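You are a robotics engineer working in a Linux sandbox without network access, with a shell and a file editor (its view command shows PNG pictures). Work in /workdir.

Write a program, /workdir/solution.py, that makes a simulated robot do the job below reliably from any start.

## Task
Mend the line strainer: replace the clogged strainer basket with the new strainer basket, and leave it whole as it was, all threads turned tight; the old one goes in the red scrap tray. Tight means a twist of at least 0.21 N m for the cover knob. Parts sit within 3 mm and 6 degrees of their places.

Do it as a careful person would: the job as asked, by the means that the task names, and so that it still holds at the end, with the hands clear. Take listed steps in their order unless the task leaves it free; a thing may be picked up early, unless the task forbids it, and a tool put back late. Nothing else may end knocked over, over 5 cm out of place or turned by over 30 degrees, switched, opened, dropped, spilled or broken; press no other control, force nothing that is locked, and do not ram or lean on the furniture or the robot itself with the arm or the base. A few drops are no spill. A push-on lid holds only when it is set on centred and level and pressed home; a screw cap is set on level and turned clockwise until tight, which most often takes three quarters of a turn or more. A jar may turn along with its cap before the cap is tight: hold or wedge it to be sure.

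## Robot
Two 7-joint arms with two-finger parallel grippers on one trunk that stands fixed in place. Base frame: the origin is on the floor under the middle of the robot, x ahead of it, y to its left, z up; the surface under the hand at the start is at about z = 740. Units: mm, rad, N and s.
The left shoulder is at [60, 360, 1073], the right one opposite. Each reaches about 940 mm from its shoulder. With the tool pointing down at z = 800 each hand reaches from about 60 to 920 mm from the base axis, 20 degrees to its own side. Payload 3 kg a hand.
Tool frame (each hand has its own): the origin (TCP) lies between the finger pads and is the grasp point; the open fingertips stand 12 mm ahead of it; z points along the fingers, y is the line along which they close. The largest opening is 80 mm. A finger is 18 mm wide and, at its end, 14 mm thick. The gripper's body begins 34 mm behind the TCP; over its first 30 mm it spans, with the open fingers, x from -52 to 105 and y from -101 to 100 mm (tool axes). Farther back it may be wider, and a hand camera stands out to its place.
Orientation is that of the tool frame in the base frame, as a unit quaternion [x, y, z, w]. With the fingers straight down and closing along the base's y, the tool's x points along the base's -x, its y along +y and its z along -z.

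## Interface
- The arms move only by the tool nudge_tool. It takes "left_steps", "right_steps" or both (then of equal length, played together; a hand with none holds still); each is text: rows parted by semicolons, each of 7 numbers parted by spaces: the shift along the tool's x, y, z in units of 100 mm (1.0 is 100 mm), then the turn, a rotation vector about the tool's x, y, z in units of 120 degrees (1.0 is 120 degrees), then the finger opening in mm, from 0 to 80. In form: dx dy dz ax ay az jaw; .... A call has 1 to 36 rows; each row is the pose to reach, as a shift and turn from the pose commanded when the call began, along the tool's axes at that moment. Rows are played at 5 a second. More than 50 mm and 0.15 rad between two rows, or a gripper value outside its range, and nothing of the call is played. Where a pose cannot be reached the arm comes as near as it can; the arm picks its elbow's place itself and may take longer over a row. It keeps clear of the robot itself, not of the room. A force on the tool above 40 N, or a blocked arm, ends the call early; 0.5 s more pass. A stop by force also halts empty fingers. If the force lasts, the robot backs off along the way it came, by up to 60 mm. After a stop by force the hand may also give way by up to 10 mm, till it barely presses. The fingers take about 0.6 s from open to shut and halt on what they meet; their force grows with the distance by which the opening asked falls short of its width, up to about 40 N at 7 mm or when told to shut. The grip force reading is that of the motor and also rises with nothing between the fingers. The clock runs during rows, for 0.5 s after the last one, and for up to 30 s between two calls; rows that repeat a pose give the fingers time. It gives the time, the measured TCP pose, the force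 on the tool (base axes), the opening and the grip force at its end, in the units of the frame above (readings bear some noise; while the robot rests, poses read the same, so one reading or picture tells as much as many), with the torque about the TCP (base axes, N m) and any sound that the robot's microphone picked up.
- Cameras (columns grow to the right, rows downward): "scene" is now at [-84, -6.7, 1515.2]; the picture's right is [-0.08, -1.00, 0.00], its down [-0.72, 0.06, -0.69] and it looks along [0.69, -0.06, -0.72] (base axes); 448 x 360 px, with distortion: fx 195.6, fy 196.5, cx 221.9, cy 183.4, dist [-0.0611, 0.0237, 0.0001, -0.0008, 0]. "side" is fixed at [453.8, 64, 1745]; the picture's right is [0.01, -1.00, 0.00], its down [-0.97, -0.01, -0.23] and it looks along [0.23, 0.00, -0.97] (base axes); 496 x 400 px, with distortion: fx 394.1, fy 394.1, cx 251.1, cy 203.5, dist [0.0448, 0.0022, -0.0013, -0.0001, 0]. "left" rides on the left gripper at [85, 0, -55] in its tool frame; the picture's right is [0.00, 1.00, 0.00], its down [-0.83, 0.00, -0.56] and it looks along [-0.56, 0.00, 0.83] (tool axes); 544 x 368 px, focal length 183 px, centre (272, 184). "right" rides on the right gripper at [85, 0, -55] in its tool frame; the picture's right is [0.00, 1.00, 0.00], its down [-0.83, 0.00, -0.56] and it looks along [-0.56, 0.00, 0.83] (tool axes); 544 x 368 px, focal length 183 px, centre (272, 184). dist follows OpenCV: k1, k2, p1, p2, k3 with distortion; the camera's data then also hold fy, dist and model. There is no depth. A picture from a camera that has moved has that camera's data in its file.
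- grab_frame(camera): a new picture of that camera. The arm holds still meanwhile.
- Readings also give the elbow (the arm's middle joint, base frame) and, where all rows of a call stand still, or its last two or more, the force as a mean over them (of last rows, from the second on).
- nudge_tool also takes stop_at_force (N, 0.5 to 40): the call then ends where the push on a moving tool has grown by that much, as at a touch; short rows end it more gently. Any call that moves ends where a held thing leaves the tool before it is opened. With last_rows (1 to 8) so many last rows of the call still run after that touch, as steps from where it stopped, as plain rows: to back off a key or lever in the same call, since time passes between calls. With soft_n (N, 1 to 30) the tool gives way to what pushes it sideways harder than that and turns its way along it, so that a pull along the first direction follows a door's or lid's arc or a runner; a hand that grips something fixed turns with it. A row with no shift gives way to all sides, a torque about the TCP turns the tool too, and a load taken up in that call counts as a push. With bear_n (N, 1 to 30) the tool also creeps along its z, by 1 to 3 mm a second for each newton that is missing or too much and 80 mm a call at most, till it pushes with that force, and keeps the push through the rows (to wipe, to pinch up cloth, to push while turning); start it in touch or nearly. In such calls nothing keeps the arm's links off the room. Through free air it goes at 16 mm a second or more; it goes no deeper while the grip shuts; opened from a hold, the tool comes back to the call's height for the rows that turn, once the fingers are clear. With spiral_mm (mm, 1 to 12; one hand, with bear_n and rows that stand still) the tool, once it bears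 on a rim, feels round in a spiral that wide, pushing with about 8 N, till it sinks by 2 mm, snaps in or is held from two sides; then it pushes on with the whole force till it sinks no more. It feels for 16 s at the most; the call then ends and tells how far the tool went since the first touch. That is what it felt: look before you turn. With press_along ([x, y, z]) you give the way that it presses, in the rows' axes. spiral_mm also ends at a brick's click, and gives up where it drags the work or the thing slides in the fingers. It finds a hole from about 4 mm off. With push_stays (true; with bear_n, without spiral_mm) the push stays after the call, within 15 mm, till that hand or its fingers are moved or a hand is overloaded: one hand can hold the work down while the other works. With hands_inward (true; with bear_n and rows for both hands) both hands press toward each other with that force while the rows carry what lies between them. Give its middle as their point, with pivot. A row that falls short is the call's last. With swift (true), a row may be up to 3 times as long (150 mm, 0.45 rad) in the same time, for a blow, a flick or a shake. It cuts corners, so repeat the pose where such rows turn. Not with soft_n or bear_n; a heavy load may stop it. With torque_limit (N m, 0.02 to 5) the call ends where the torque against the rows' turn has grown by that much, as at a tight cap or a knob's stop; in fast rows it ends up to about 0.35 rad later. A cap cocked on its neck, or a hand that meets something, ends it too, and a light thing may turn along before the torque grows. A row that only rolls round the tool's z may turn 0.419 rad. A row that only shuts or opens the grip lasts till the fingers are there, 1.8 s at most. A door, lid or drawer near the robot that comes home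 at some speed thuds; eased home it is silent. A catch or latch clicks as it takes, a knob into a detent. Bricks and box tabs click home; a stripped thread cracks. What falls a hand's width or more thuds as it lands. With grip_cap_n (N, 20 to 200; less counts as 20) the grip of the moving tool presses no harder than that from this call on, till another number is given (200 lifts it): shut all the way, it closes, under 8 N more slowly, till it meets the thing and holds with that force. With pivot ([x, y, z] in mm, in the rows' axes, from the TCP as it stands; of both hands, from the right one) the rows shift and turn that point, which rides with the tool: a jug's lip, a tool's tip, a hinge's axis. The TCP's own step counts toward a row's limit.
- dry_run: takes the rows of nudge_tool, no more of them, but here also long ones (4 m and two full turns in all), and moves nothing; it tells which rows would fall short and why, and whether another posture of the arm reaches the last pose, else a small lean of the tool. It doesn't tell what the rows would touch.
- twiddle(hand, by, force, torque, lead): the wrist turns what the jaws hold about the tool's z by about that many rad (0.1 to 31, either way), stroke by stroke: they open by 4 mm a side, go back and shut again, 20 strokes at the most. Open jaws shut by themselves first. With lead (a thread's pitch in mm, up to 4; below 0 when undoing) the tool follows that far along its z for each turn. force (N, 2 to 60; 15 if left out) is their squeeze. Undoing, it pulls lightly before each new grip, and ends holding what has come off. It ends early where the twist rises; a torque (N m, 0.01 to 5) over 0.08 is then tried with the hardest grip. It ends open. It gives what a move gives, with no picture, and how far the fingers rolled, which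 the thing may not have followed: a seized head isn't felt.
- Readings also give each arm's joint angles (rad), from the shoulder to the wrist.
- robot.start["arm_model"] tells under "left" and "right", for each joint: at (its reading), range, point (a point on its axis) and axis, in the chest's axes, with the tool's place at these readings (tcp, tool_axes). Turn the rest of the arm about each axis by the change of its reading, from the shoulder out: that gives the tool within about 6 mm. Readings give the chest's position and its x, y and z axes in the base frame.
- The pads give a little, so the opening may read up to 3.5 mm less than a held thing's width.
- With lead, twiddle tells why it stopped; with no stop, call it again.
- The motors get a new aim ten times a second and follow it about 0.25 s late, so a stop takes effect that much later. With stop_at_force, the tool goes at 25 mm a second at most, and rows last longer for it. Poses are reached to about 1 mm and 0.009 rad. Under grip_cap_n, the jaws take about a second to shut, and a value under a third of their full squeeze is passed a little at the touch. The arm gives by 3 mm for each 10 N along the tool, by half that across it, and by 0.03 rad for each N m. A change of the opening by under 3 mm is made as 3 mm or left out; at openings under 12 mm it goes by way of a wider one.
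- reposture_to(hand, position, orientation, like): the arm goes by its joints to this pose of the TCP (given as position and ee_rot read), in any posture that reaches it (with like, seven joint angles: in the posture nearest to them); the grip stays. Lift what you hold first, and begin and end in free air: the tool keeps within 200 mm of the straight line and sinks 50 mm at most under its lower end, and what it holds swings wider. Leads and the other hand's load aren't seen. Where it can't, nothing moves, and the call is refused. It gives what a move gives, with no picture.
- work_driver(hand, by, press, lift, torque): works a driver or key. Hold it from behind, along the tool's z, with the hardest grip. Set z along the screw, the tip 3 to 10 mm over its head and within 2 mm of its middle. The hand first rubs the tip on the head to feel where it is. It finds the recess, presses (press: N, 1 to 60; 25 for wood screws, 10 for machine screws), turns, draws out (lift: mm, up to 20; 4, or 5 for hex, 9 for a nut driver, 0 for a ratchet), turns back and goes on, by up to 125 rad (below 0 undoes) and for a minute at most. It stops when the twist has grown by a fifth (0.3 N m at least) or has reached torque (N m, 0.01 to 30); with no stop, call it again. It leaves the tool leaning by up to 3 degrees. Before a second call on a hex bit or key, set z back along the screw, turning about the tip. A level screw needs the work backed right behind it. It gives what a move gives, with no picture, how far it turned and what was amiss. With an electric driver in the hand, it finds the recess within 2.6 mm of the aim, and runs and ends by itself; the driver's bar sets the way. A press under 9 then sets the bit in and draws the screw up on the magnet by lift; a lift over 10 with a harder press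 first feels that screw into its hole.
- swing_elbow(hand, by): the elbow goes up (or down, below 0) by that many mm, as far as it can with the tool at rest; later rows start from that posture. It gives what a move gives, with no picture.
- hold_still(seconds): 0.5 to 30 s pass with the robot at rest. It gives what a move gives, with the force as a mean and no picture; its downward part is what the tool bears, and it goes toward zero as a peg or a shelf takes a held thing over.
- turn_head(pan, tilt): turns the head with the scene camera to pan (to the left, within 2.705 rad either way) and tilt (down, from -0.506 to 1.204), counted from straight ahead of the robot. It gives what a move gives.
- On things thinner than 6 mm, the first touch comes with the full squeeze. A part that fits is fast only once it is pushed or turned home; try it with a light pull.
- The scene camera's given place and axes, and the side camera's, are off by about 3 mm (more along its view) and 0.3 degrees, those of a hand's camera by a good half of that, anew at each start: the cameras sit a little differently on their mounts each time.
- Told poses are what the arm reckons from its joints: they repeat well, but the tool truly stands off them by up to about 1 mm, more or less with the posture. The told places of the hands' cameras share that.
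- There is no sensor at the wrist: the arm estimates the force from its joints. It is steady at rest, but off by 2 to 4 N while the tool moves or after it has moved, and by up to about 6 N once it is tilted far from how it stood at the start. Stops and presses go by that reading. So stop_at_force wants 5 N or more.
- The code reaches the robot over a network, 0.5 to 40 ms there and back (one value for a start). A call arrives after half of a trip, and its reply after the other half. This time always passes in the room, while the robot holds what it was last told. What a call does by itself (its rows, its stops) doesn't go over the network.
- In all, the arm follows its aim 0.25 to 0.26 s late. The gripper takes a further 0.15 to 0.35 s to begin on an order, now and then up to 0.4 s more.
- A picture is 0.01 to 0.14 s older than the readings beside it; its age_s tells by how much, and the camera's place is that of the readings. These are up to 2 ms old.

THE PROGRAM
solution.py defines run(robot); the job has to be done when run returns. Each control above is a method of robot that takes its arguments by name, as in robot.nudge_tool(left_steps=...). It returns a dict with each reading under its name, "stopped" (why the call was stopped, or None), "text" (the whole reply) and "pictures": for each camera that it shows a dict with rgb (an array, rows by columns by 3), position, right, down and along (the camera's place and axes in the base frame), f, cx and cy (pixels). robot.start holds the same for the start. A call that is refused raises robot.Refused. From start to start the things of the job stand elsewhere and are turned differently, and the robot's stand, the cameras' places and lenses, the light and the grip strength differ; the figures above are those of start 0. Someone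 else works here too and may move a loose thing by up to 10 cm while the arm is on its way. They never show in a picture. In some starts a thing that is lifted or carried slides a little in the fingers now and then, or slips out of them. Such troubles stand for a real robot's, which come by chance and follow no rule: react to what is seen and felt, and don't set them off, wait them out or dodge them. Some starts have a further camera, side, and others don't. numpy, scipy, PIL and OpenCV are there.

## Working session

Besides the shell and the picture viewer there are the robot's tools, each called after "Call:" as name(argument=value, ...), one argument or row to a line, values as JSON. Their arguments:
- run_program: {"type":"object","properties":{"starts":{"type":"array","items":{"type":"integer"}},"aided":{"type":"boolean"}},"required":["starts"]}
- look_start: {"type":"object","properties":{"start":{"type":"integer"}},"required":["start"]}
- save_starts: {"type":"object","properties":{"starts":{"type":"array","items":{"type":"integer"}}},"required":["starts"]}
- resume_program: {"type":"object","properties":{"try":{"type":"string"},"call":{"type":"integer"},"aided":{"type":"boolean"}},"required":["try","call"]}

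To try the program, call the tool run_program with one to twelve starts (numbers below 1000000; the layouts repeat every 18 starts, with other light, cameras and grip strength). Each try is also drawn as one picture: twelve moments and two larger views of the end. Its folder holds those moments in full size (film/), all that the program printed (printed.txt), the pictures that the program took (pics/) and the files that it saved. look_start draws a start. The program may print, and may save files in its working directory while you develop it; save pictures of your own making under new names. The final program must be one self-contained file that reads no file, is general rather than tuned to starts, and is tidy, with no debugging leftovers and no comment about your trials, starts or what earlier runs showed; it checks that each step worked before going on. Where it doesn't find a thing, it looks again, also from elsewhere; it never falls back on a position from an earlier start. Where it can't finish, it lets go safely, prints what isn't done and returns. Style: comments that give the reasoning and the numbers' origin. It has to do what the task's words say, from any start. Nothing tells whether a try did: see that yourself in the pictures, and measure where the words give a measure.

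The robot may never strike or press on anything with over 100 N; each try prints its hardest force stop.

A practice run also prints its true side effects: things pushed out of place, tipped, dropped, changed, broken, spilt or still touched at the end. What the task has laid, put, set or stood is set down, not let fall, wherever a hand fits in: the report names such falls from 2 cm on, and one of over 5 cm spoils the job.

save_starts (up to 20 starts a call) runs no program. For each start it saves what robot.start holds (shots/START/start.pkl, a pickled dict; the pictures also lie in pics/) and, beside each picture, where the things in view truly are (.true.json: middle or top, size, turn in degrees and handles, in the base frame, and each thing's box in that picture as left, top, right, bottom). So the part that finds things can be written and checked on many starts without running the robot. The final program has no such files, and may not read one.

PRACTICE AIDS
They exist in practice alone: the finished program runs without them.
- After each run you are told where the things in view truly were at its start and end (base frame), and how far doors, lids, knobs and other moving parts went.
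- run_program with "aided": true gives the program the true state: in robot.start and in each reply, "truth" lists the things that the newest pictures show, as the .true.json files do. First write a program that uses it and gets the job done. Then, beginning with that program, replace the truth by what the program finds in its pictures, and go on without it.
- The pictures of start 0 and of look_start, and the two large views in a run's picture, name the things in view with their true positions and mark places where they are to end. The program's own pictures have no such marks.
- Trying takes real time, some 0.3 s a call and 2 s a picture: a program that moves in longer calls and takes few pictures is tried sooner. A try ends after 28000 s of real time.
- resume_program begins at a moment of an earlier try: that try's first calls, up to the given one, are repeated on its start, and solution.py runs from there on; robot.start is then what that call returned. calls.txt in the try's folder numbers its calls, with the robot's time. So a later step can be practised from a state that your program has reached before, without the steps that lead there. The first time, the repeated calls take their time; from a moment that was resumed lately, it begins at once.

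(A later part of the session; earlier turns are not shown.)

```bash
                arm = self.hover(part.pose(part.shape.middle))
                if self.examine(part, arm, thorough=True):
                    return
                part.last_seen = last
                views.append(self.look(arm))
        raise Trouble(f"the {part.name} is nowhere to be seen")

    def as_seen(self, part):
        """The housing shows together with what is mounted on it."""
        if part is not self.housing:
            return part
        riders = [(other.shape, other.local.p) for other in self.parts if other.base is part]
        return Part(part.name, joined((part.shape, 0), *riders))

    def know(self, *parts):
        for part in parts:
            if part.pose is None:
                self.find(part if part.local is None else part.base)

    def survey(self):
        """Find the things in the first pictures of the two hands, or else look about for them."""
        for arm in self.arms:
            view = View(self.robot.start["pictures"][arm.name], arm.pose.p, arm.jaw, MOUNT, self.parts)
            for _ in range(3):
                mount, agreement = calibrate([view])
                if agreement > 0.7:
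                    arm.mount = mount
                    break
                view = self.look(arm)
            view.set_mount(arm.mount)
            self.overviews.append(view)
        for part in (self.cover, self.old):
            part.base, part.local = self.housing, self.seats[part][0]
        for knob, stud in zip(self.knobs, self.studs):
            knob.base, knob.local = self.housing, stud.moved(-UP * THREAD)
        middle = sum(view.eye(UP * 400) for view in self.overviews) / 2
        upright_basket = Part(self.new.name, self.new.shape, True)
        for part, sought in ((self.tray, self.tray), (self.housing, self.as_seen(self.housing)),
                             (self.leaflet, self.leaflet), (self.new, upright_basket)):
            match = sought.search(self.overviews, self.ground(0), middle, 450)
            if match.share >= 0.5 and match.found >= 40:
                part.pose = standing(match.pose.p * FLAT + UP * TABLE, match.pose.yaw)
        self.know(self.housing, self.tray, self.new)


# ---------------------------------------------------------------------------
# Carrying a part
# ---------------------------------------------------------------------------

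ACROSS = np.array([[0.0, 1, 0], [1, 0, 0], [0, 0, -1]])   # fingers down a part's z, closing along its x
SPINS = np.radians(np.arange(0, 360, 15))
TRIES = 10

Plan = collections.namedtuple("Plan", "arm grasp base seat")   # grasp: in the part's frame; seat: in the base's


class Carrier(Bench):
    """Takes a part from where it is to where it belongs, whatever happens on the way."""

    def spot(self, part, gap):
        """The nearest place on the robot's side of the housing with `gap` mm of bare table all
        round the part, off the ways that the baskets take."""
        housing = self.housing.pose.p
        taken = [other.pose(other.shape.skin) for other in self.parts if other is not part and other.pose]
        taken += [np.linspace(housing, end.pose.p, 20) for end in (self.tray, self.new) if end is not part and end.pose]
        tree = cKDTree(np.vstack(taken)[:, :2])
        foot = standing([0, 0, 0], self.housing.pose.yaw)(part.shape.points * FLAT)
        places = box(np.arange(-240, 1, 20), np.arange(-440, 441, 20), (0,)) + housing * FLAT + UP * TABLE
        room = np.array([tree.query((foot + p)[:, :2])[0].min() for p in places])

        def bare(p):
            corners = p + ring(part.shape.size / 2 + 20, 0, n=12)
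            return any(view.shows(corners, part.shape).all() and view.clutter(corners) < 20 for view in self.overviews)

        return min(places[room >= min(gap, room.max())], key=lambda p: length(p - part.pose.p) + 100 * (not bare(p)))

    def strain(self, arm, hand, part, ground):
        """How awkward this pose of the hand is; infinite where the hand has no room, or where the
        arm doesn't reach it or the place 130 mm over it that a basket needs to clear the housing."""
        wrist, allowed = arm.wrist(hand)
        if not allowed or not arm.reaches(hand.moved(UP * 130)) or ground.lift(arm.skin(hand, part.jaw)) > 0:
            return math.inf
        return 4 * length(tilt_of(hand)) + 0.4 * abs(arm.roll_of(hand)) + length(wrist - arm.shoulder) / 700

    def plan(self, part, base, seats, most_lean=62):
        """The least awkward way to take the part and to put it on one of the seats, or None.
        The fingers close level, so that they can come straight down to both sides of it."""
        ground, pose, options = self.ground(CLOSE, part), part.pose, []

        def fit_for(hand):
            return abs(hand.R[2, 1]) < 0.15 and -hand.R[2, 2] > math.cos(math.radians(most_lean))

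        for slant in np.radians(np.arange(-part.slant, part.slant + 1, 5)):
            for spin in SPINS:
                for rank, height in enumerate(part.grips):
                    grasp = Pose(UP * height, turn(UP * spin) @ turn([slant, 0, 0]) @ ACROSS)
                    if fit_for(pose @ grasp):
                        options.append((4 * length(tilt_of(pose @ grasp)) + rank, rank, spin, grasp))
        best, least = None, math.inf
        for bound, rank, spin, grasp in sorted(options, key=lambda option: option[0]):
            for arm in self.arms if bound < least else ():
                cost = rank + 0.2 * (arm is not self.active) + self.strain(arm, pose @ grasp, part, ground)
                for seat in seats if cost < least else ():
                    seat = seat.spun(-spin) if part.is_round else seat
                    hand = base.pose @ seat @ grasp
                    if fit_for(hand) and cost + 4 * length(tilt_of(hand)) + 0.4 * abs(arm.roll_of(hand)) < least:
                        total = cost + self.strain(arm, hand, part, ground)
                        if total < least:
                            best, least = Plan(arm, grasp, base, seat), total
        return best

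    def route(self, part, base, seat):
        """The next carry toward the seat (with none: toward a free spot on the table). A part that
        lies is first set on its foot: a hand that takes it leaning one way and puts it down leaning
        the other way turns it by up to 90 degrees, and from 20 degrees off it settles by itself."""
        if seat is None:
            seat = standing(self.spot(part, 45), part.pose.yaw if part.pose.tilt < 0.3 else self.housing.pose.yaw)
        seats = [seat.spun(spin) for spin in SPINS] if part.is_round else [seat]
        if base is self.tray and part.pose.tilt > 0.6:   # scrap may lie
            seats = [part.rest(tilt, yaw).moved(seat.p) for tilt in (90, -90) for yaw in (0, math.pi)]
        plan = self.plan(part, base, seats, most_lean=38)
        if plan is not None:
            return plan
        spot = self.spot(part, 150)
        # Its x lies along the arm, for a hand leans far to the sides, but not toward the arm's reach.
        ahead = min(self.arms, key=lambda arm: length(spot - arm.shoulder)).bearing(spot)
        for tilt in [0, 10, 20] + [t + more for t in part.tilts if 80 < t < 180 for more in (0, 10)]:
            yaws = ahead + (SPINS if tilt <= 20 else np.array([0, math.pi]))
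            plan = self.plan(part, Room, [part.rest(t, yaw).moved(spot) for t in {tilt, -tilt} for yaw in yaws])
            if plan is not None:
                return plan
        raise Trouble(f"no hand can take the {part.name} where it lies")

    def take(self, part, base, seat):
        """Go over the part, see where it is by now, grip it and draw it out of where it sits."""
        for _ in range(4):
            self.know(self.housing, part, base)
            plan = self.route(part, base, seat)
            arm, hand = plan.arm, part.pose @ plan.grasp
            arm.open(part.jaw)
            self.travel(arm, self.above(arm, hand))
            if self.examine(part, arm) and length((part.pose @ plan.grasp).p - hand.p) < 5:
                break
        else:
            raise Trouble(f"the {part.name} isn't where it was seen")
        hand = part.pose @ plan.grasp
        self.reach_down(arm, hand)
        arm.grip(part)
        # Closing, the fingers bring the part to their middle and square it between the pads.
        local = arm.pose.inverse() @ part.pose
        pinch, axis = local(plan.grasp.p), local.R[:, 2]
        square = turn(np.cross(axis, unit(axis * [1, 0, 1])))
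        depth = self.ground(CLOSE, part).lift(part.pose(part.shape.skin))
        part.base, arm.load = arm, part
        part.local = Pose(pinch * [1, 0, 1], square) @ local.moved(-pinch)
        # The heaviest part, the cover, weighs 3.5 N.
        if arm.feel(arm.pose.moved(UP * (depth + 10)), TOUCH + 4 * (part is self.cover), step=5):
            raise Trouble(f"the {part.name} doesn't come free")
        return plan

    def reach_down(self, arm, hand):
        self.travel(arm, self.above(arm, hand), within=1.2)
        if arm.feel(hand, step=5):
            raise Trouble("the fingers met something on their way down")
        arm.go(hand)

    def check_grip(self, arm, view):
        """See how the load sits in the fingers: it may have slid down, swung or twisted."""
        part, pose = arm.load, arm.load.pose
        start = max((pose.moved(-UP * slide) for slide in range(-4, 21)), key=lambda q: merit(part.shape, q, [view]))
        closing = unit(view.tool.R[:, 1] * FLAT)
        frame = Pose(view.tool.p, np.column_stack([np.cross(closing, UP), closing, UP]))
        for freedom, reaches in (((0.3, 0.2, 3, 0.005, 0.05, 0.05), (4, 3, 2, 1.5, 1.5)),
                                 ((3, 1, 5, 0.03, 0.3, 0.2), (14, 14, 10, 7, 5, 3, 2, 1.5))):
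            match = fit(part.shape, start, [view], np.multiply(freedom, [1, 1, 1, 1, 1, not part.is_round]), reaches, frame)
            if match.share >= SURE:
                part.pose = view.held[part] = match.pose
                return
        raise Trouble(f"the {part.name} can't be made out in the fingers")

    def put(self, arm, base, seat):
        """Carry the load over its seat, see where both are, and lower it by feel until it bears."""
        part = arm.load

        def hand(rise=0.0):
            return (base.pose @ seat @ part.local.inverse()).moved(UP * rise)

        def gap():
            return arm.pose.p[2] - hand().p[2]

        for _ in range(4):
            self.know(base)
            aim = hand()
            self.travel(arm, self.above(arm, aim), within=2.5)
            view = self.look(arm)
            self.check_grip(arm, view)
            if base is not Room and (not self.settle(base, [view]) or length((hand().p - aim.p) * FLAT) > 6):
                continue
            depth = self.ground(CLOSE, part).lift((base.pose @ seat)(part.shape.skin))
            met = arm.feel(hand(depth + 1), step=5)
            if not met:
                if base is self.housing:
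                    arm.go(hand(depth + 1), within=0.9)
                met = arm.feel(hand(-8), step=3)
            if gap() > 3:   # it may have slid on the way down
                self.check_grip(arm, self.look(arm))
            if gap() > 6 and base is self.housing and length((arm.pose.p - hand().p) * FLAT) < 2:
                arm.play([STILL] * 3, bear_n=8, spiral_mm=3)
                met = arm.feel(arm.pose.moved(-UP * (gap() + 8)), step=3)
            # The last 6 mm of a stud hold a knob a little; let go, it sinks by itself.
            if met and gap() <= 6:
                return self.let_go(arm, base, seat)
            arm.feel(arm.pose.moved(UP * max(10, depth + 10 - gap())), 2 * TOUCH, step=5)
        raise Trouble(f"the {part.name} doesn't go into its place")

    def let_go(self, arm, base, seat):
        part = arm.load
        arm.open(part.jaw)
        part.base, part.local = base, seat
        arm.go(self.above(arm, arm.pose), step=15, within=4)

    def recover(self):
        """After a mishap: set down what is held, open the hand and raise it."""
        arm = self.active
        if arm is None:
            return
        part = arm.load
        if part is not None:
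            try:
                if self.ground(0, part).lift(part.pose(part.shape.skin)) < -3:   # it hangs free
                    lowest = part.pose(part.shape.points)[:, 2].min()
                    self.put(arm, Room, Pose(self.spot(part, 45) + UP * (part.pose.p[2] - lowest), part.pose.R))
            except Trouble as trouble:
                print("While setting it aside:", trouble)
            if arm.load is not None:
                arm.feel(arm.pose.moved(UP * (TABLE - arm.pose.p[2])))
                arm.open(part.jaw)
            part.lose()
        elif arm.jaw == 0 and arm.width > 3:
            arm.open(min(80, arm.width + 8))
        # What has fallen comes to rest meanwhile.
        arm.go(arm.pose.moved(UP * max(20, OVERVIEW - 60 - arm.pose.p[2])), step=15, within=15)
        self.readings.update(self.robot.hold_still(seconds=2))

    def retry(self, step, *arguments):
        """Do a step until it tells that it has worked."""
        for _ in range(TRIES):
            try:
                if step(*arguments):
                    return
            except Trouble as trouble:
                print("Trying again:", trouble)
                self.recover()
        raise Trouble(f"it didn't work in {TRIES} tries")

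    def carry(self, part, base=Room, seat=None):
        """One carry toward the seat; tells whether the part is then seen to be there."""
        plan = self.take(part, base, seat)
        self.put(plan.arm, plan.base, plan.seat)
        if plan.base is not base or (base is Room and plan.seat.tilt > 0.05):
            part.lose()   # left to settle on the way; it has to be looked for afresh
            return False
        if not self.examine(part, plan.arm):
            return False
        if base is self.housing:
            # The task allows 3 mm; the seats leave the parts less play than that.
            return length(part.local.p - seat.p) < 2.5 and part.pose.tilt < 0.05
        return base is Room or self.in_tray(part)

    def in_tray(self, part):
        corners = self.tray.pose.local(part.pose(part.shape.points))
        return (abs(corners[:, :2]) < [70, 60]).all() and corners[:, 2].min() < TRAY_FLOOR + 4


# ---------------------------------------------------------------------------
# The job
# ---------------------------------------------------------------------------

TURN_GRIP = 13.7   # deep enough to pass on 0.5 N m, with the fingertips 1.7 mm over the cover
TIGHT = 0.21       # N m, from the task
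TORQUE_NOISE = 0.09   # N m, the scatter of one reading


class Job(Carrier):
    def grasp_knob(self, knob):
        """Centre an open hand on a knob that sits on its stud; gives the arm."""
        for _ in range(4):
            self.know(knob)
            thought = knob.pose.p
            arm = min(self.arms, key=lambda a: length(thought - a.shoulder) - 40 * (a is self.active))
            arm.open(knob.jaw)
            self.travel(arm, self.above(arm, arm.at(thought + UP * TURN_GRIP)), within=2.5)
            if self.examine(knob, arm, thorough=True) and length(knob.pose.p - thought) < 8:
                hand = arm.at(knob.pose.p + UP * TURN_GRIP, arm.roll_of(arm.pose))
                arm.go(hand.moved(UP * (arm.pose.p[2] - hand.p[2])))
                if arm.feel(hand.moved(UP), step=5):
                    raise Trouble("the fingers met something on their way down")
                return arm
        raise Trouble("the knob isn't where it was seen")

    def regrip(self, arm, knob, roll):
        """Open a little (the cover's boss is near), roll back and shut again."""
        arm.open(knob.width + 8)
        arm.spin(roll - arm.roll_of(arm.pose), rest=1)
        arm.go(arm.at(knob.pose.p + UP * TURN_GRIP, roll))
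        arm.grip(knob)

    def stroke(self, arm, knob, to, **how):
        """Turn the gripped knob until the hand has this roll; gives the angle and why it stopped."""
        before = arm.roll_of(arm.pose)
        stopped = arm.spin(to - before, **how)
        angle = arm.roll_of(arm.pose) - before
        height = np.clip(knob.local.p[2] + angle / (2 * math.pi), KNOB_SEAT, KNOB_SEAT + THREAD)
        knob.local = standing(knob.local.p * FLAT + UP * height)
        return abs(angle), stopped

    def height_after(self, arm, knob):
        """Let go of the knob and see from two sides how high it stands over its seat."""
        self.let_go_of_knob(arm, knob)
        if not self.examine(knob, arm, thorough=True):
            raise Trouble("the knob can't be made out")
        return knob.local.p[2] - KNOB_SEAT

    def let_go_of_knob(self, arm, knob):
        arm.open(knob.width + 8)
        arm.go(self.above(arm, arm.pose), step=15, within=4)

    def unscrew(self, knob):
        """Turn the knob by its whole thread and two thirds of a turn more."""
        arm, turned = self.grasp_knob(knob), 0.0
        for _ in range(12):
            self.regrip(arm, knob, arm.rolls[0])
            turned += self.stroke(arm, knob, arm.rolls[1])[0]
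            if turned > (THREAD + 0.67) * 2 * math.pi:
                break
        return self.height_after(arm, knob) > THREAD - 1.5

    def twist(self, arm, knob):
        """Turn on in small steps and average the torque, until it is surely over what is asked.
        Gives that torque, or None if the knob still turns freely or the wrist is at its end."""
        torques = []
        while len(torques) < 16 and arm.roll_of(arm.pose) > arm.rolls[0] + 0.05:
            self.stroke(arm, knob, arm.roll_of(arm.pose) - 0.04, rest=1)
            torques.append(arm.read("torque")[2])
            for count in range(4, len(torques) + 1):
                mean = np.mean(torques[-count:])
                if mean > TIGHT + 0.05 + 2 * TORQUE_NOISE / math.sqrt(count):
                    return mean
            if len(torques) >= 5 and np.mean(torques[-5:]) < 0.1:
                break
        return None

    def tighten(self, knob):
        """Screw the knob down, slowly for the last turn, until the twist rises and is measured."""
        arm, torque = self.grasp_knob(knob), None
        for _ in range(14):
            self.regrip(arm, knob, arm.rolls[1])
            near = knob.local.p[2] < KNOB_SEAT + 1.8
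            _, stopped = self.stroke(arm, knob, arm.rolls[0] + 0.3 * near, step=0.16 if near else 0.4, torque_limit=0.3)
            if stopped or near:
                torque = self.twist(arm, knob)
            if torque:
                break
        height = self.height_after(arm, knob)
        if torque and height < 2:
            print(f"A knob is tight at {torque:.2f} N m.")
            return True
        if torque:   # tight, but not down: it has caught askew
            self.retry(self.unscrew, knob)
        return False

    def take_off(self, knob):
        if knob.base is self.housing and not self.unscrew(knob):
            return False
        return self.carry(knob)

    def fasten(self, knob, stud):
        on_stud = knob.base is self.housing and length((knob.local.p - stud.p) * FLAT) < 2.5
        if not on_stud or knob.local.p[2] > stud.p[2] - 1.5:
            if not self.carry(knob, self.housing, stud):
                return False
        return self.tighten(knob)

    def scrap_is_in_tray(self):
        """A last look, since somebody else works here too."""
        views = [self.look(self.hover(self.old.pose.p * FLAT + UP * (OVERVIEW - 60)))] if self.old.pose else []
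        if views and self.settle(self.tray, views) and self.settle(self.old, views) and self.in_tray(self.old):
            return True
        return self.carry(self.old, self.tray, standing(UP * TRAY_FLOOR))

    def steps(self):
        housing, (first, second) = self.housing, self.knobs
        return [("take off the first knob", self.take_off, first),
                ("take off the second knob", self.take_off, second),
                ("take off the cover", self.carry, self.cover),
                ("put the clogged basket in the scrap tray", self.carry, self.old, self.tray, standing(UP * TRAY_FLOOR)),
                ("put the new basket in the housing", self.carry, self.new, housing, self.seats[self.new][0]),
                ("put the cover back", self.carry, self.cover, housing, self.seats[self.cover][0]),
                ("screw the second knob tight", self.fasten, second, self.studs[1]),
                ("screw the first knob tight", self.fasten, first, self.studs[0]),
                ("see that the clogged basket is still in the tray", self.scrap_is_in_tray)]

    def clear_hands(self):
        for arm in self.arms:
            try:
                if arm.load is not None or arm.jaw == 0:
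                    self.active = arm
                    self.recover()
                self.park(arm)
            except Trouble as trouble:
                print(f"The {arm.name} hand may not be clear:", trouble)


def run(robot):
    job = Job(robot)
    left = job.steps()
    try:
        job.survey()
        while left:
            job.retry(*left[0][1:])
            print("Done:", left.pop(0)[0])
    except Trouble as trouble:
        print(f"Giving up: {trouble}. Not done: " + "; ".join(step[0] for step in left) + ".")
    job.clear_hands()
E
sed -i 's/^import functools$/import collections\nimport functools/' dev/p0_head.py
cat > dev/hook.py <<'E'


# ===== development hooks (not in the final file) =====
import pickle,builtins,time,traceback
np.set_printoptions(precision=1,suppress=True,linewidth=200)
_out=open('out.txt','w')
def note(*a):
    _out.write('[%d t%.0f] '%(TAP.n,TAP.t)+' '.join(map(str,a))+'\n'); _out.flush()
def print(*a):
    note('##',*a)
    if not str(a[0]).startswith(('Done','A knob')): builtins.print('[%d]'%TAP.n,*a)
TRUE={'housing':'strainer housing','scrap tray':'red scrap tray','cover':'strainer cover','knob':'cover knob','clogged basket':'clogged strainer basket','new basket':'new strainer basket','leaflet':'leaflet'}
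class Tap:
    def __init__(s,robot): s.r=robot; s.start=robot.start; s.Refused=robot.Refused; s.truth=robot.start.get('truth') or []; s.n=0; s.t=0; s.k=0; s.log=open('log.txt','w')
    def __getattr__(s,name):
        def f(**k):
            o=getattr(s.r,name)(**k); s.n+=1
            if o.get('truth'): s.truth=o['truth']
            s.t=o.get('t',s.t)
            h='left' if 'left_steps' in k else 'right'
            if name=='nudge_tool':
                s.log.write('%d t%.1f %s r%d %s p%s F%s T%s w%s q%s %s\n'%(s.n,s.t,h[0],k[h+'_steps'].count(';')+1,' '.join('%s=%s'%(a[:4],b) for a,b in k.items() if 'steps' not in a),o[h+'_position'],o[h+'_force'],o[h+'_torque'],o[h+'_grip_width'],[round(q,2) for q in o[h+'_joint angles'][2:]],o['stopped'] or ''))
                s.log.write('      '+' '.join('%s%s y%d t%d'%(t['name'][:3]+t['name'][-3:],[int(c) for c in t['centre']],t['yaw'],t['tilt']) for t in s.truth if 'centre' in t)+'\n'); s.log.flush()
            return o
        return f
def err(part,pose):
    c=[t for t in TAP.truth if t['name']==TRUE[part.name] and 'centre' in t]
    if not c or pose is None: return ''
    m=pose(part.shape.middle); t=min(c,key=lambda t:length(m-t['centre']))
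    return 'err %s truetilt %d'%(m-t['centre'],t['tilt'])
def show(p): return 'None' if p is None else '%s y%.1f t%.1f'%(p.p,57.3*p.yaw,57.3*p.tilt)
def wrapm(cls,name,after):
    f=getattr(cls,name)
    def g(*a,**k):
        t=time.time(); r=f(*a,**k); after(r,time.time()-t,*a,**k); return r
    setattr(cls,name,g)
def save_view(v,dt,job,arm):
    TAP.k+=1; e=v.tool@MOUNT
    pic=dict(rgb=v.rgb.astype(np.uint8),f=v.f,cx=v.centre[0]+.5,cy=v.centre[1]+.5,right=e.R[:,0],down=e.R[:,1],along=e.R[:,2])
    pickle.dump(dict(picture=pic,hand=arm.name,tcp=v.tool.p,jaw=v.jaw,truth=TAP.truth,mount=(arm.mount.p,arm.mount.R),poses=[p.pose and (p.pose.p,p.pose.R) for p in job.parts],
        load=arm.load and job.parts.index(arm.load),call=TAP.n),open('%03d.pkl'%TAP.k,'wb'))
wrapm(Bench,'look',save_view)
_last=[]
wrapm(Part,'refine',lambda m,dt,*a:_last.append(m))
def settled(r,dt,job,part,views):
    m=max(_last[-2:],key=lambda m:m.merit); note('  settle',part.name,'pic',TAP.k,len(views),r,'s%.2f f%d'%(m.share,m.found),show(m.pose),err(part,m.pose))
wrapm(Bench,'settle',settled)
wrapm(Part,'search',lambda m,dt,part,views,*a:note('  search',part.name,'pic',TAP.k,'s%.2f f%d'%(m.share,m.found),show(m.pose),err(part,m.pose),'%.0fs'%dt))
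wrapm(Carrier,'route',lambda p,dt,job,part,*a:note(' route',part.name,p.arm.name,'lean %.0f->%.0f roll %.1f->%.1f'%tuple([57.3*length(tilt_of(h)) for h in (part.pose@p.grasp,p.base.pose@p.seat@p.grasp)]+[p.arm.roll_of(h) for h in (part.pose@p.grasp,p.base.pose@p.seat@p.grasp)]),'h',p.grasp.p[2],'to',show(p.base.pose@p.seat),'%.1fs'%dt))
_cg=Carrier.check_grip
def cg(job,arm,view):
    part=arm.load; b=part.pose; _cg(job,arm,view); a=part.pose
    note('  grip',part.name,'pic',TAP.k,'d',a.p-b.p,'rot',57.3*Rotation.from_matrix(a.R@b.R.T).as_rotvec(),err(part,a))
Carrier.check_grip=cg
_lg=Carrier.let_go
def lg(job,arm,base,seat):
    note('  let go',arm.load.name,'off',arm.load.pose.p-(base.pose@seat).p,'F',arm.read('force')); return _lg(job,arm,base,seat)
Carrier.let_go=lg
wrapm(Job,'twist',lambda r,dt,job,arm,knob:note('  twist',r,'h %.1f'%knob.local.p[2]))
_run=run
def run(robot):
    global TAP
    TAP=Tap(robot)
    try: _run(TAP)
    except Exception: builtins.print(traceback.format_exc()[-1500:]); note(traceback.format_exc())
E
cat > mk.sh <<'E'
#!/bin/bash
cd /workdir; cat dev/p0_head.py dev/p1_shape.py dev/p2_view.py dev/p3_parts.py dev/p4_arm.py dev/p5_job.py > solution.py
for h in "$@"; do cat dev/$h.py >> solution.py; done
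python3 -m pyflakes solution.py 2>/dev/null; python3 -m py_compile solution.py; wc -l solution.py
E
chmod +x mk.sh; ./mk.sh
cat > dev/t8.py <<'E'
import pickle,sys,time
exec(open('/workdir/solution.py').read())
np.set_printoptions(precision=1,suppress=True,linewidth=180)
class R: pass
for i in map(int,sys.argv[1:]):
    r=R(); r.start=pickle.load(open(f'/workdir/shots/{i}/start.pkl','rb')); j=Job(r); t=time.time(); j.survey(); s='%d survey %.0fs leaf %s'%(i,time.time()-t,j.leaflet.pose is not None)
    for part,base,seat in [(j.knobs[0],Room,None),(j.knobs[1],Room,None),(j.cover,Room,None),(j.old,j.tray,standing(UP*4)),(j.new,j.housing,j.seats[j.new][0]),(j.cover,j.housing,j.seats[j.cover][0]),(j.knobs[1],j.housing,j.studs[1]),(j.knobs[0],j.housing,j.studs[0])]:
        if part in j.knobs and seat is None: part.local=part.local.moved(UP*6)
        t=time.time(); p=j.route(part,base,seat); H=(part.pose@p.grasp,p.base.pose@p.seat@p.grasp); j.active=p.arm
        s+='\n   %-14s %s lean %2.0f %2.0f roll %4.1f %4.1f h%d %s %s %.1fs'%(part.name,p.arm.name[0],*[57.3*length(tilt_of(h)) for h in H],*[p.arm.roll_of(h) for h in H],p.grasp.p[2],H[1].p[:2].round(),'' if p.base is base else 'VIA',time.time()-t)
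        part.base,part.local=p.base,p.seat
    print(s,flush=True)
E
export OMP_NUM_THREADS=1; python3 dev/t8.py 0 > /tmp/a.txt 2>&1 & python3 dev/t8.py 3  > /tmp/b.txt 2>&1; wait; cat /tmp/a.txt /tmp/b.txt
```

```text
1310 solution.py
0 survey 32s leaf True
   knob           l lean  0  0 roll  0.1 -1.1 h15 [722. 190.]  1.5s
   knob           l lean  0  0 roll -0.0  0.1 h15 [602. -10.]  1.3s
   cover          l lean  0  0 roll  0.2 -0.1 h26 [642. 290.]  0.7s
   clogged basket r lean  0  0 roll -0.0  0.1 h91 [ 706. -138.]  0.6s
   new basket     l lean  0  0 roll  0.1 -0.1 h91 [722.  50.]  0.7s
   cover          l lean  0  0 roll -0.1  0.2 h26 [722.  50.]  0.2s
   knob           l lean  0  0 roll  0.1 -0.0 h15 [722.  -8.]  0.8s
   knob           l lean  0  0 roll -0.8  0.1 h15 [723. 108.]  0.6s
3 survey 31s leaf True
   knob           l lean  0  0 roll  0.1 -0.8 h15 [720. 190.]  1.3s
   knob           l lean  0  0 roll -0.0  0.1 h15 [600. -10.]  1.3s
   cover          l lean  0  0 roll -0.1 -0.1 h26 [580. 150.]  0.7s
   clogged basket l lean  0  0 roll -0.1  0.0 h91 [ 614. -165.]  0.6s
   new basket     l lean  0  0 roll  0.1 -0.1 h91 [720.  50.]  0.4s
   cover          l lean  0  0 roll -0.1 -0.1 h26 [720.  50.]  0.3s
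   knob           l lean  0  0 roll  0.1 -0.0 h15 [720.  -8.]  0.8s
   knob           l lean  0  0 roll -0.8  0.1 h15 [720. 108.]  0.6s
```

```bash
cd /workdir && ./mk.sh hook
```

```text
1375 solution.py
```

Call:
run_program(
  starts=[1,3,5,11],
  aided=true,
)

```text
start 1: the program ran to its end; ended at 1076 s after 523 calls; force stops 0; side effects: none; picture: runs/017_start1/film.png
truly, at the start (base frame, mm): new strainer basket middle [541.0, 130.0, 789.0], turned 115.0 degrees; strainer cover middle [720.0, 100.0, 853.0], turned -90.0 degrees; cover knob middle [720.0, 158.0, 852.0], turned -90.0 degrees; cover knob middle [720.0, 42.0, 852.0], turned -90.0 degrees; red scrap tray top [610.0, -143.0, 744.0], turned -117.0 degrees; red scrap tray middle [610.0, -143.0, 755.0], turned -117.0 degrees; strainer housing middle [720.0, 100.0, 799.0], turned -90.0 degrees
truly, at the end (base frame, mm): new strainer basket middle [541.0, 130.0, 789.0], turned 115.0 degrees; strainer cover middle [720.0, 100.0, 853.0], turned -90.0 degrees; cover knob middle [719.0, 158.0, 858.0], turned -63.0 degrees; cover knob middle [720.0, 42.0, 852.0], turned -90.0 degrees; red scrap tray top [610.0, -143.0, 744.0], turned -117.0 degrees; red scrap tray middle [610.0, -143.0, 755.0], turned -117.0 degrees
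[522] Giving up: it didn't work in 10 tries. Not done: take off the first knob; take off the second knob; take off the cover; put the clogged basket in the scrap tray; put the new basket in the housing; put the cover back; screw the second knob tight; screw the first knob tight; see that the clogged basket is still in the tray.

start 3: the program ran to its end; ended at 749 s after 399 calls; force stops 0; side effects: none; picture: runs/017_start3/film.png
truly, at the start (base frame, mm): new strainer basket middle [843.0, 272.0, 789.0], turned 7.0 degrees; strainer cover middle [720.0, 50.0, 853.0], turned -90.0 degrees; cover knob middle [720.0, 108.0, 852.0], turned -90.0 degrees; cover knob middle [720.0, -8.0, 852.0], turned -90.0 degrees; red scrap tray top [614.0, -164.0, 744.0], turned -87.0 degrees; red scrap tray middle [614.0, -164.0, 755.0], turned -87.0 degrees; strainer housing middle [720.0, 50.0, 799.0], turned -90.0 degrees
truly, at the end (base frame, mm): new strainer basket middle [719.0, 49.0, 811.0], turned -22.0 degrees; strainer cover middle [719.0, 49.0, 853.0], turned -90.0 degrees; cover knob middle [720.0, 108.0, 852.0], turned -142.0 degrees; cover knob middle [719.0, -8.0, 852.0], turned -160.0 degrees; clogged strainer basket middle [614.0, -164.0, 793.0], turned -102.0 degrees; red scrap tray top [614.0, -164.0, 744.0], turned -87.0 degrees; red scrap tray middle [614.0, -164.0, 755.0], turned -87.0 degrees

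start 5: the program ran to its end; ended at 1078 s after 525 calls; force stops 0; side effects: none; picture: runs/017_start5/film.png
truly, at the start (base frame, mm): new strainer basket middle [820.0, 144.0, 789.0], turned -73.0 degrees; strainer cover middle [720.0, 50.0, 853.0], turned -90.0 degrees; cover knob middle [720.0, 108.0, 852.0], turned -90.0 degrees; cover knob middle [720.0, -8.0, 852.0], turned -90.0 degrees; red scrap tray top [662.0, -173.0, 744.0], turned -81.0 degrees; strainer housing middle [720.0, 50.0, 799.0], turned -90.0 degrees; red scrap tray middle [662.0, -173.0, 755.0], turned -81.0 degrees
truly, at the end (base frame, mm): new strainer basket middle [820.0, 144.0, 789.0], turned -73.0 degrees; strainer cover middle [720.0, 50.0, 853.0], turned -90.0 degrees; cover knob middle [719.0, 108.0, 858.0], turned -61.0 degrees; cover knob middle [720.0, -8.0, 852.0], turned -90.0 degrees; red scrap tray top [662.0, -173.0, 744.0], turned -81.0 degrees; red scrap tray middle [662.0, -173.0, 755.0], turned -81.0 degrees
[524] Giving up: it didn't work in 10 tries. Not done: take off the first knob; take off the second knob; take off the cover; put the clogged basket in the scrap tray; put the new basket in the housing; put the cover back; screw the second knob tight; screw the first knob tight; see that the clogged basket is still in the tray.

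start 11: the program ran to its end; ended at 877 s after 397 calls; force stops 0; side effects: none; picture: runs/017_start11/film.png
truly, at the start (base frame, mm): new strainer basket middle [588.0, 53.0, 789.0], turned 5.0 degrees; strainer cover middle [720.0, 50.0, 853.0], turned -90.0 degrees; cover knob middle [720.0, 108.0, 852.0], turned -90.0 degrees; cover knob middle [720.0, -8.0, 852.0], turned -90.0 degrees; red scrap tray top [708.0, -135.0, 744.0], turned -96.0 degrees; red scrap tray middle [708.0, -135.0, 755.0], turned -96.0 degrees; strainer housing middle [720.0, 50.0, 799.0], turned -90.0 degrees
truly, at the end (base frame, mm): new strainer basket middle [719.0, 48.0, 811.0], turned -8.0 degrees; strainer cover middle [720.0, 50.0, 853.0], turned -91.0 degrees; cover knob middle [761.0, 228.0, 749.0], turned -178.0 degrees; cover knob middle [719.0, -9.0, 852.0], turned 176.0 degrees; clogged strainer basket middle [708.0, -136.0, 793.0], turned -96.0 degrees; red scrap tray top [708.0, -135.0, 744.0], turned -96.0 degrees
[376] Trying again: no hand can take the knob where it lies
[378] Trying again: no hand can take the knob where it lies
[380] Trying again: no hand can take the knob where it lies
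[382] Trying again: no hand can take the knob where it lies
[384] Trying again: no hand can take the knob where it lies
[386] Trying again: no hand can take the knob where it lies
[388] Trying again: no hand can take the knob where it lies
[390] Trying again: no hand can take the knob where it lies
[392] Trying again: no hand can take the knob where it lies
[394] Trying again: no hand can take the knob where it lies
[396] Giving up: it didn't work in 10 tries. Not done: screw the first knob tight; see that the clogged basket is still in the tray.
```

```bash
cd /workdir; head -14 runs/017_start1/out.txt | cut -c1-170; echo; cut -c1-170 runs/017_start11/out.txt | head -70
```

```text
[0 t0]   search scrap tray pic 0 s0.94 f157 [ 610.3 -143.1  740. ] y62.6 t0.0 err [ 0.3 -0.1 -0.5] truetilt 0 9s
[0 t0]   search housing pic 0 s0.72 f269 [720.5 100.2 739.8] y90.7 t0.0 err [0.5 0.2 5.7] truetilt 0 66s
[0 t0]   search leaflet pic 0 s0.94 f135 [1001.3    3.7  740. ] y87.7 t0.0  1s
[0 t0]   search new basket pic 0 s0.69 f141 [540.4 129.5 740.6] y0.0 t0.0 err [-0.6 -0.5  1.3] truetilt 0 1s
[6 t44]   settle housing pic 2 2 True s0.97 f194 [720.3  99.8 740. ] y89.9 t0.0 err [ 0.3 -0.2 -0.3] truetilt 0
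[6 t44]   settle knob pic 2 2 True s0.88 f129 [720.2 157.6 843.1] y89.9 t0.0 err [ 0.2 -0.4 -0.2] truetilt 0
[54 t138]   settle housing pic 4 2 True s0.92 f196 [720.3  98.9 741.8] y90.2 t0.0 err [ 0.3 -1.1  1.5] truetilt 0
[54 t138]   settle knob pic 4 2 True s0.81 f123 [720.4 157.9 849.1] y90.2 t0.0 err [ 0.4 -0.1 -0.2] truetilt 0
[58 t148]   settle housing pic 6 2 True s0.95 f196 [720.1 100.1 740.1] y90.0 t0.0 err [ 0.1  0.1 -0.2] truetilt 0
[58 t148]   settle knob pic 6 2 True s0.89 f136 [720.3 158.1 849.2] y90.0 t0.0 err [ 0.3  0.1 -0.1] truetilt 0
[104 t240]   settle housing pic 8 2 True s0.93 f202 [719.9  98.9 741.8] y90.1 t0.0 err [-0.1 -1.1  1.5] truetilt 0
[104 t240]   settle knob pic 8 2 True s0.81 f122 [719.8 157.3 849.1] y90.1 t0.0 err [-0.2 -0.7 -0.2] truetilt 0
[108 t250]   settle housing pic 10 2 True s0.96 f195 [719.9 100.1 740. ] y89.9 t0.0 err [-0.1  0.1 -0.2] truetilt 0
[108 t250]   settle knob pic 10 2 True s0.89 f134 [719.8 157.5 849.1] y89.9 t0.0 err [-0.2 -0.5 -0.2] truetilt 0

[0 t0]   search scrap tray pic 0 s0.93 f148 [ 706.9 -135.6  739.8] y84.7 t0.0 err [-1.1 -0.6 -0.7] truetilt 0 7s
[0 t0]   search housing pic 0 s0.69 f348 [719.1  49.7 739.8] y90.3 t0.0 err [-0.9 -0.3  5.7] truetilt 0 54s
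[0 t0]   search leaflet pic 0 s0.58 f120 [965.4  72.3 743.2] y108.5 t0.0  3s
[0 t0]   search new basket pic 0 s0.66 f144 [587.8  53.  739.4] y0.0 t0.0 err [-0.2  0.   0.1] truetilt 0 2s
[6 t44]   settle housing pic 2 2 True s0.96 f196 [718.9  49.9 739.5] y89.8 t0.0 err [-1.1 -0.1 -0.8] truetilt 0
[6 t44]   settle knob pic 2 2 True s0.84 f117 [719.2 107.6 841.7] y89.8 t0.0 err [-0.8 -0.4 -1.6] truetilt 0
[53 t137]   settle housing pic 4 2 True s0.89 f196 [718.6  47.8 740.2] y89.6 t0.0 err [-1.4 -2.2 -0.1] truetilt 0
[53 t137]   settle knob pic 4 2 True s0.78 f112 [719.5 107.3 848. ] y89.6 t0.0 err [-0.5 -0.7 -1.3] truetilt 0
[53 t137]  route knob left lean 0->0 roll 0.1->-0.8 h 15.0 to [718.6 187.8 740. ] y44.6 t0.0 1.4s
[55 t142]   settle housing pic 5 1 True s0.95 f87 [719.   50.2 740.2] y89.6 t0.0 err [-1.   0.2 -0.1] truetilt 0
[55 t142]   settle knob pic 5 1 True s0.95 f69 [719.4 107.5 848. ] y89.6 t0.0 err [-0.6 -0.5 -1.3] truetilt 0
[63 t154]   grip knob pic 6 d [ 0.  -0.1 -0.2] rot [-0.4 -0.2 -0. ] err [-1.   0.3 -1.1] truetilt 0
[65 t158]   let go knob off [ 0.4  0.  -1.1] F [-0.4  1.  -1.7]
[68 t161]   settle knob pic 7 1 True s0.95 f58 [719.2 188.3 740. ] y44.6 t0.0 err [-0.8  0.3 -0.3] truetilt 0
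[68 t161] ## Done: take off the first knob
[72 t170]   settle housing pic 9 2 True s0.85 f217 [719.4  49.5 739.2] y89.6 t0.0 err [-0.6 -0.5 -1. ] truetilt 0
[72 t170]   settle knob pic 9 2 True s0.82 f116 [719.   -8.  841.7] y89.6 t0.0 err [-1.  -0.  -1.6] truetilt 0
[126 t270]   settle housing pic 11 2 True s0.87 f185 [719.4  51.2 740.4] y89.3 t0.0 err [-0.6  1.2  0.2] truetilt 0
[126 t270]   settle knob pic 11 2 True s0.74 f107 [719.   -8.5 848. ] y89.3 t0.0 err [-0.  -0.5 -1.3] truetilt 0
[126 t270]  route knob left lean 0->0 roll -0.0->-0.2 h 15.0 to [599.4 -28.8 740. ] y74.3 t0.0 1.3s
[128 t274]   settle housing pic 12 1 True s0.70 f95 [719.3  48.3 740.4] y89.5 t0.0 err [-0.7 -1.7  0.2] truetilt 0
[128 t274]   settle knob pic 12 1 True s0.86 f63 [718.3  -8.6 848. ] y89.5 t0.0 err [-0.7 -0.6 -1.3] truetilt 0
[137 t287]   grip knob pic 13 d [-0.1  0.1  0.1] rot [ 0.5  0.5 -0. ] err [-1.   0.4 -1.4] truetilt 0
[139 t292]   let go knob off [ 0.9 -0.4 -0.9] F [ 1.   0.7 -0.6]
[142 t295]   settle knob pic 14 1 True s0.97 f56 [600.8 -29.1 740. ] y74.3 t0.0 err [-1.2  0.9 -0.3] truetilt 0
[142 t295] ## Done: take off the second knob
[142 t295]  route cover left lean 0->0 roll 0.2->0.0 h 26.0 to [599.3 208.3 740. ] y89.5 t0.0 0.8s
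[145 t300]   settle housing pic 15 1 True s0.69 f93 [719.2  49.2 740.4] y89.4 t0.0 err [-0.8 -0.8  0.2] truetilt 0
[145 t300]   settle cover pic 15 1 False s0.56 f210 [718.3  50.4 836.4] y89.3 t0.0 err [-1.7  0.4  0.4] truetilt 0
[149 t307]   search cover pic 17 s0.70 f353 [719.1  49.8 836.5] y89.0 t0.0 err [-0.9 -0.2  0.4] truetilt 0 12s
[153 t331]   settle cover pic 19 2 True s0.72 f486 [719.2  49.7 834.7] y89.6 t0.0 err [-0.8 -0.3 -1.3] truetilt 0
[153 t331]  route cover left lean 0->0 roll 0.2->0.0 h 26.0 to [599.2 189.2 740. ] y89.6 t0.0 0.8s
[155 t339]   settle cover pic 20 1 True s0.65 f219 [719.5  50.1 834.7] y89.8 t0.0 err [-0.5  0.1 -1.3] truetilt 0
[162 t352]   grip cover pic 21 d [ 0.1  0.1 -2.3] rot [-0.1 -0.2 -1.7] err [-0.6 -0.  -1.4] truetilt 0
[164 t355]   let go cover off [ 0.1 -0.1 -1.1] F [ 0.3  0.1 -3.8]
[167 t357]   settle cover pic 22 1 True s0.79 f314 [599.1 189.2 740. ] y89.5 t0.0 err [-1.9  0.2 -0. ] truetilt 0
[167 t357] ## Done: take off the cover
[167 t357]  route clogged basket right lean 0->0 roll -0.0->0.1 h 91.0 to [ 706.9 -135.6  744. ] y84.7 t0.0 0.6s
[171 t368]   settle housing pic 23 1 True s0.87 f365 [718.8  50.4 740.4] y89.8 t0.0 err [-1.2  0.4  0.2] truetilt 0
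[171 t368]   settle clogged basket pic 23 1 True s0.90 f45 [718.6  50.1 762.4] y89.8 t0.0 err [-1.4  0.1  1.1] truetilt 0
[179 t384]   grip clogged basket pic 24 d [ 1.1  0.7 -0.6] rot [ 0.4 -0.6  0. ] err [-0.3  0.5 -0.3] truetilt 0
[179 t384]   settle scrap tray pic 24 1 True s0.83 f143 [ 707.  -134.1  740. ] y84.5 t0.0 err [-1.   0.9 -0.5] truetilt 0
[181 t386]   let go clogged basket off [0.9 0.1 0.2] F [1.6 1.7 1.3]
[184 t389]   settle clogged basket pic 25 1 True s0.86 f174 [ 707.2 -135.1  744. ] y84.5 t0.0 err [-0.8  0.9  0.7] truetilt 0
[184 t389] ## Done: put the clogged basket in the scrap tray
[184 t389]  route new basket right lean 0->0 roll 0.1->-0.0 h 91.0 to [718.8  50.4 762.4] y-15.2 t0.0 0.8s
[186 t392]   settle new basket pic 26 1 True s0.91 f189 [587.7  53.9 740. ] y0.0 t0.0 err [-0.3  0.9  0.7] truetilt 0
[193 t402]   grip new basket pic 27 d [ 1.   0.9 -0.7] rot [ 0.6 -0.7 -0. ] err [-0.1  0.4 -0.5] truetilt 0
[193 t402]   settle housing pic 27 1 True s0.85 f237 [719.1  50.3 740.4] y89.9 t0.0 err [-0.9  0.3  0.2] truetilt 0
[196 t412]   let go new basket off [ 0.4 -0.9 -1. ] F [0.6 1.5 1.5]
[199 t414]   settle housing pic 28 1 True s0.89 f370 [719.2  50.3 740.4] y89.8 t0.0 err [-0.8  0.3  0.2] truetilt 0
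[199 t414]   settle new basket pic 28 1 False s0.76 f37 [718.3  49.2 762.4] y-15.2 t0.0 err [-0.7  0.2  1.1] truetilt 0
[203 t422]   search new basket pic 30 s0.80 f116 [724.8  52.7 765. ] y91.9 t5.0 err [2.1 1.4 3.5] truetilt 0 7s
[207 t441]   settle new basket pic 32 2 True s0.88 f98 [725.2  53.1 762.4] y-87.8 t5.0 err [2.5 1.8 0.9] truetilt 0
[207 t441]  route new basket right lean 5->0 roll 0.0->-0.0 h 91.0 to [719.2  50.3 762.4] y-90.2 t0.0 1.0s
[211 t455]   settle new basket pic 34 2 True s0.81 f90 [725.1  52.9 762.3] y-88.3 t5.0 err [2.4 1.6 0.8] truetilt 0
[219 t473]   grip new basket pic 35 d [-1.4 -1.3 -0.1] rot [-0.8  0.9 -0. ] err [1.8 1.5 0.3] truetilt 5
[219 t473]   settle housing pic 35 1 True s0.86 f239 [719.4  50.3 740.4] y89.9 t0.0 err [-0.6  0.3  0.2] truetilt 0
[225 t479]   grip new basket pic 36 d [-4.1 -1.7  0.5] rot [-1.1  2.5 -0. ] err [-0.3  0.4  0.8] truetilt 4
[230 t495]   grip new basket pic 37 d [-1.1 -0.6  0.2] rot [-0.4  0.7 -0. ] err [-1.   1.   0.2] truetilt 2
[230 t495]   settle housing pic 37 1 True s0.88 f245 [719.2  50.3 740.4] y89.9 t0.0 err [-0.8  0.3  0.2] truetilt 0
[233 t504]   let go new basket off [0.1 0.4 0.5] F [-1.8  1.6  1.7]
[236 t507]   settle housing pic 38 1 True s0.84 f369 [719.3  50.1 740.4] y89.8 t0.0 err [-0.7  0.1  0.2] truetilt 0
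[236 t507]   settle new basket pic 38 1 True s0.94 f48 [718.2  49.4 762.4] y-90.2 t0.0 err [-0.8  0.4  1.1] truetilt 0
[236 t507] ## Done: put the new basket in the housing
[236 t507]  route cover left lean 0->0 roll 0.0->0.2 h 26.0 to [719.3  50.1 836.4] y89.8 t0.0 0.3s
[239 t516]   settle cover pic 39 1 True s0.85 f337 [599.2 189.4 740. ] y89.5 t0.0 err [-1.8  0.4 -0. ] truetilt 0
[246 t528]   grip cover pic 40 d [ 0.4 -0.1 -1.2] rot [-0.1  0.1 -0.1] err [-0.8  0.3 -1.6] truetilt 0
[246 t528]   settle housing pic 40 1 True s0.83 f249 [719.   49.9 740.4] y89.3 t0.0 err [-1.  -0.1  0.2] truetilt 0
[249 t534]   let go cover off [ 0.3 -0.2 -1.9] F [-1.1  0.9 -5.2]
```

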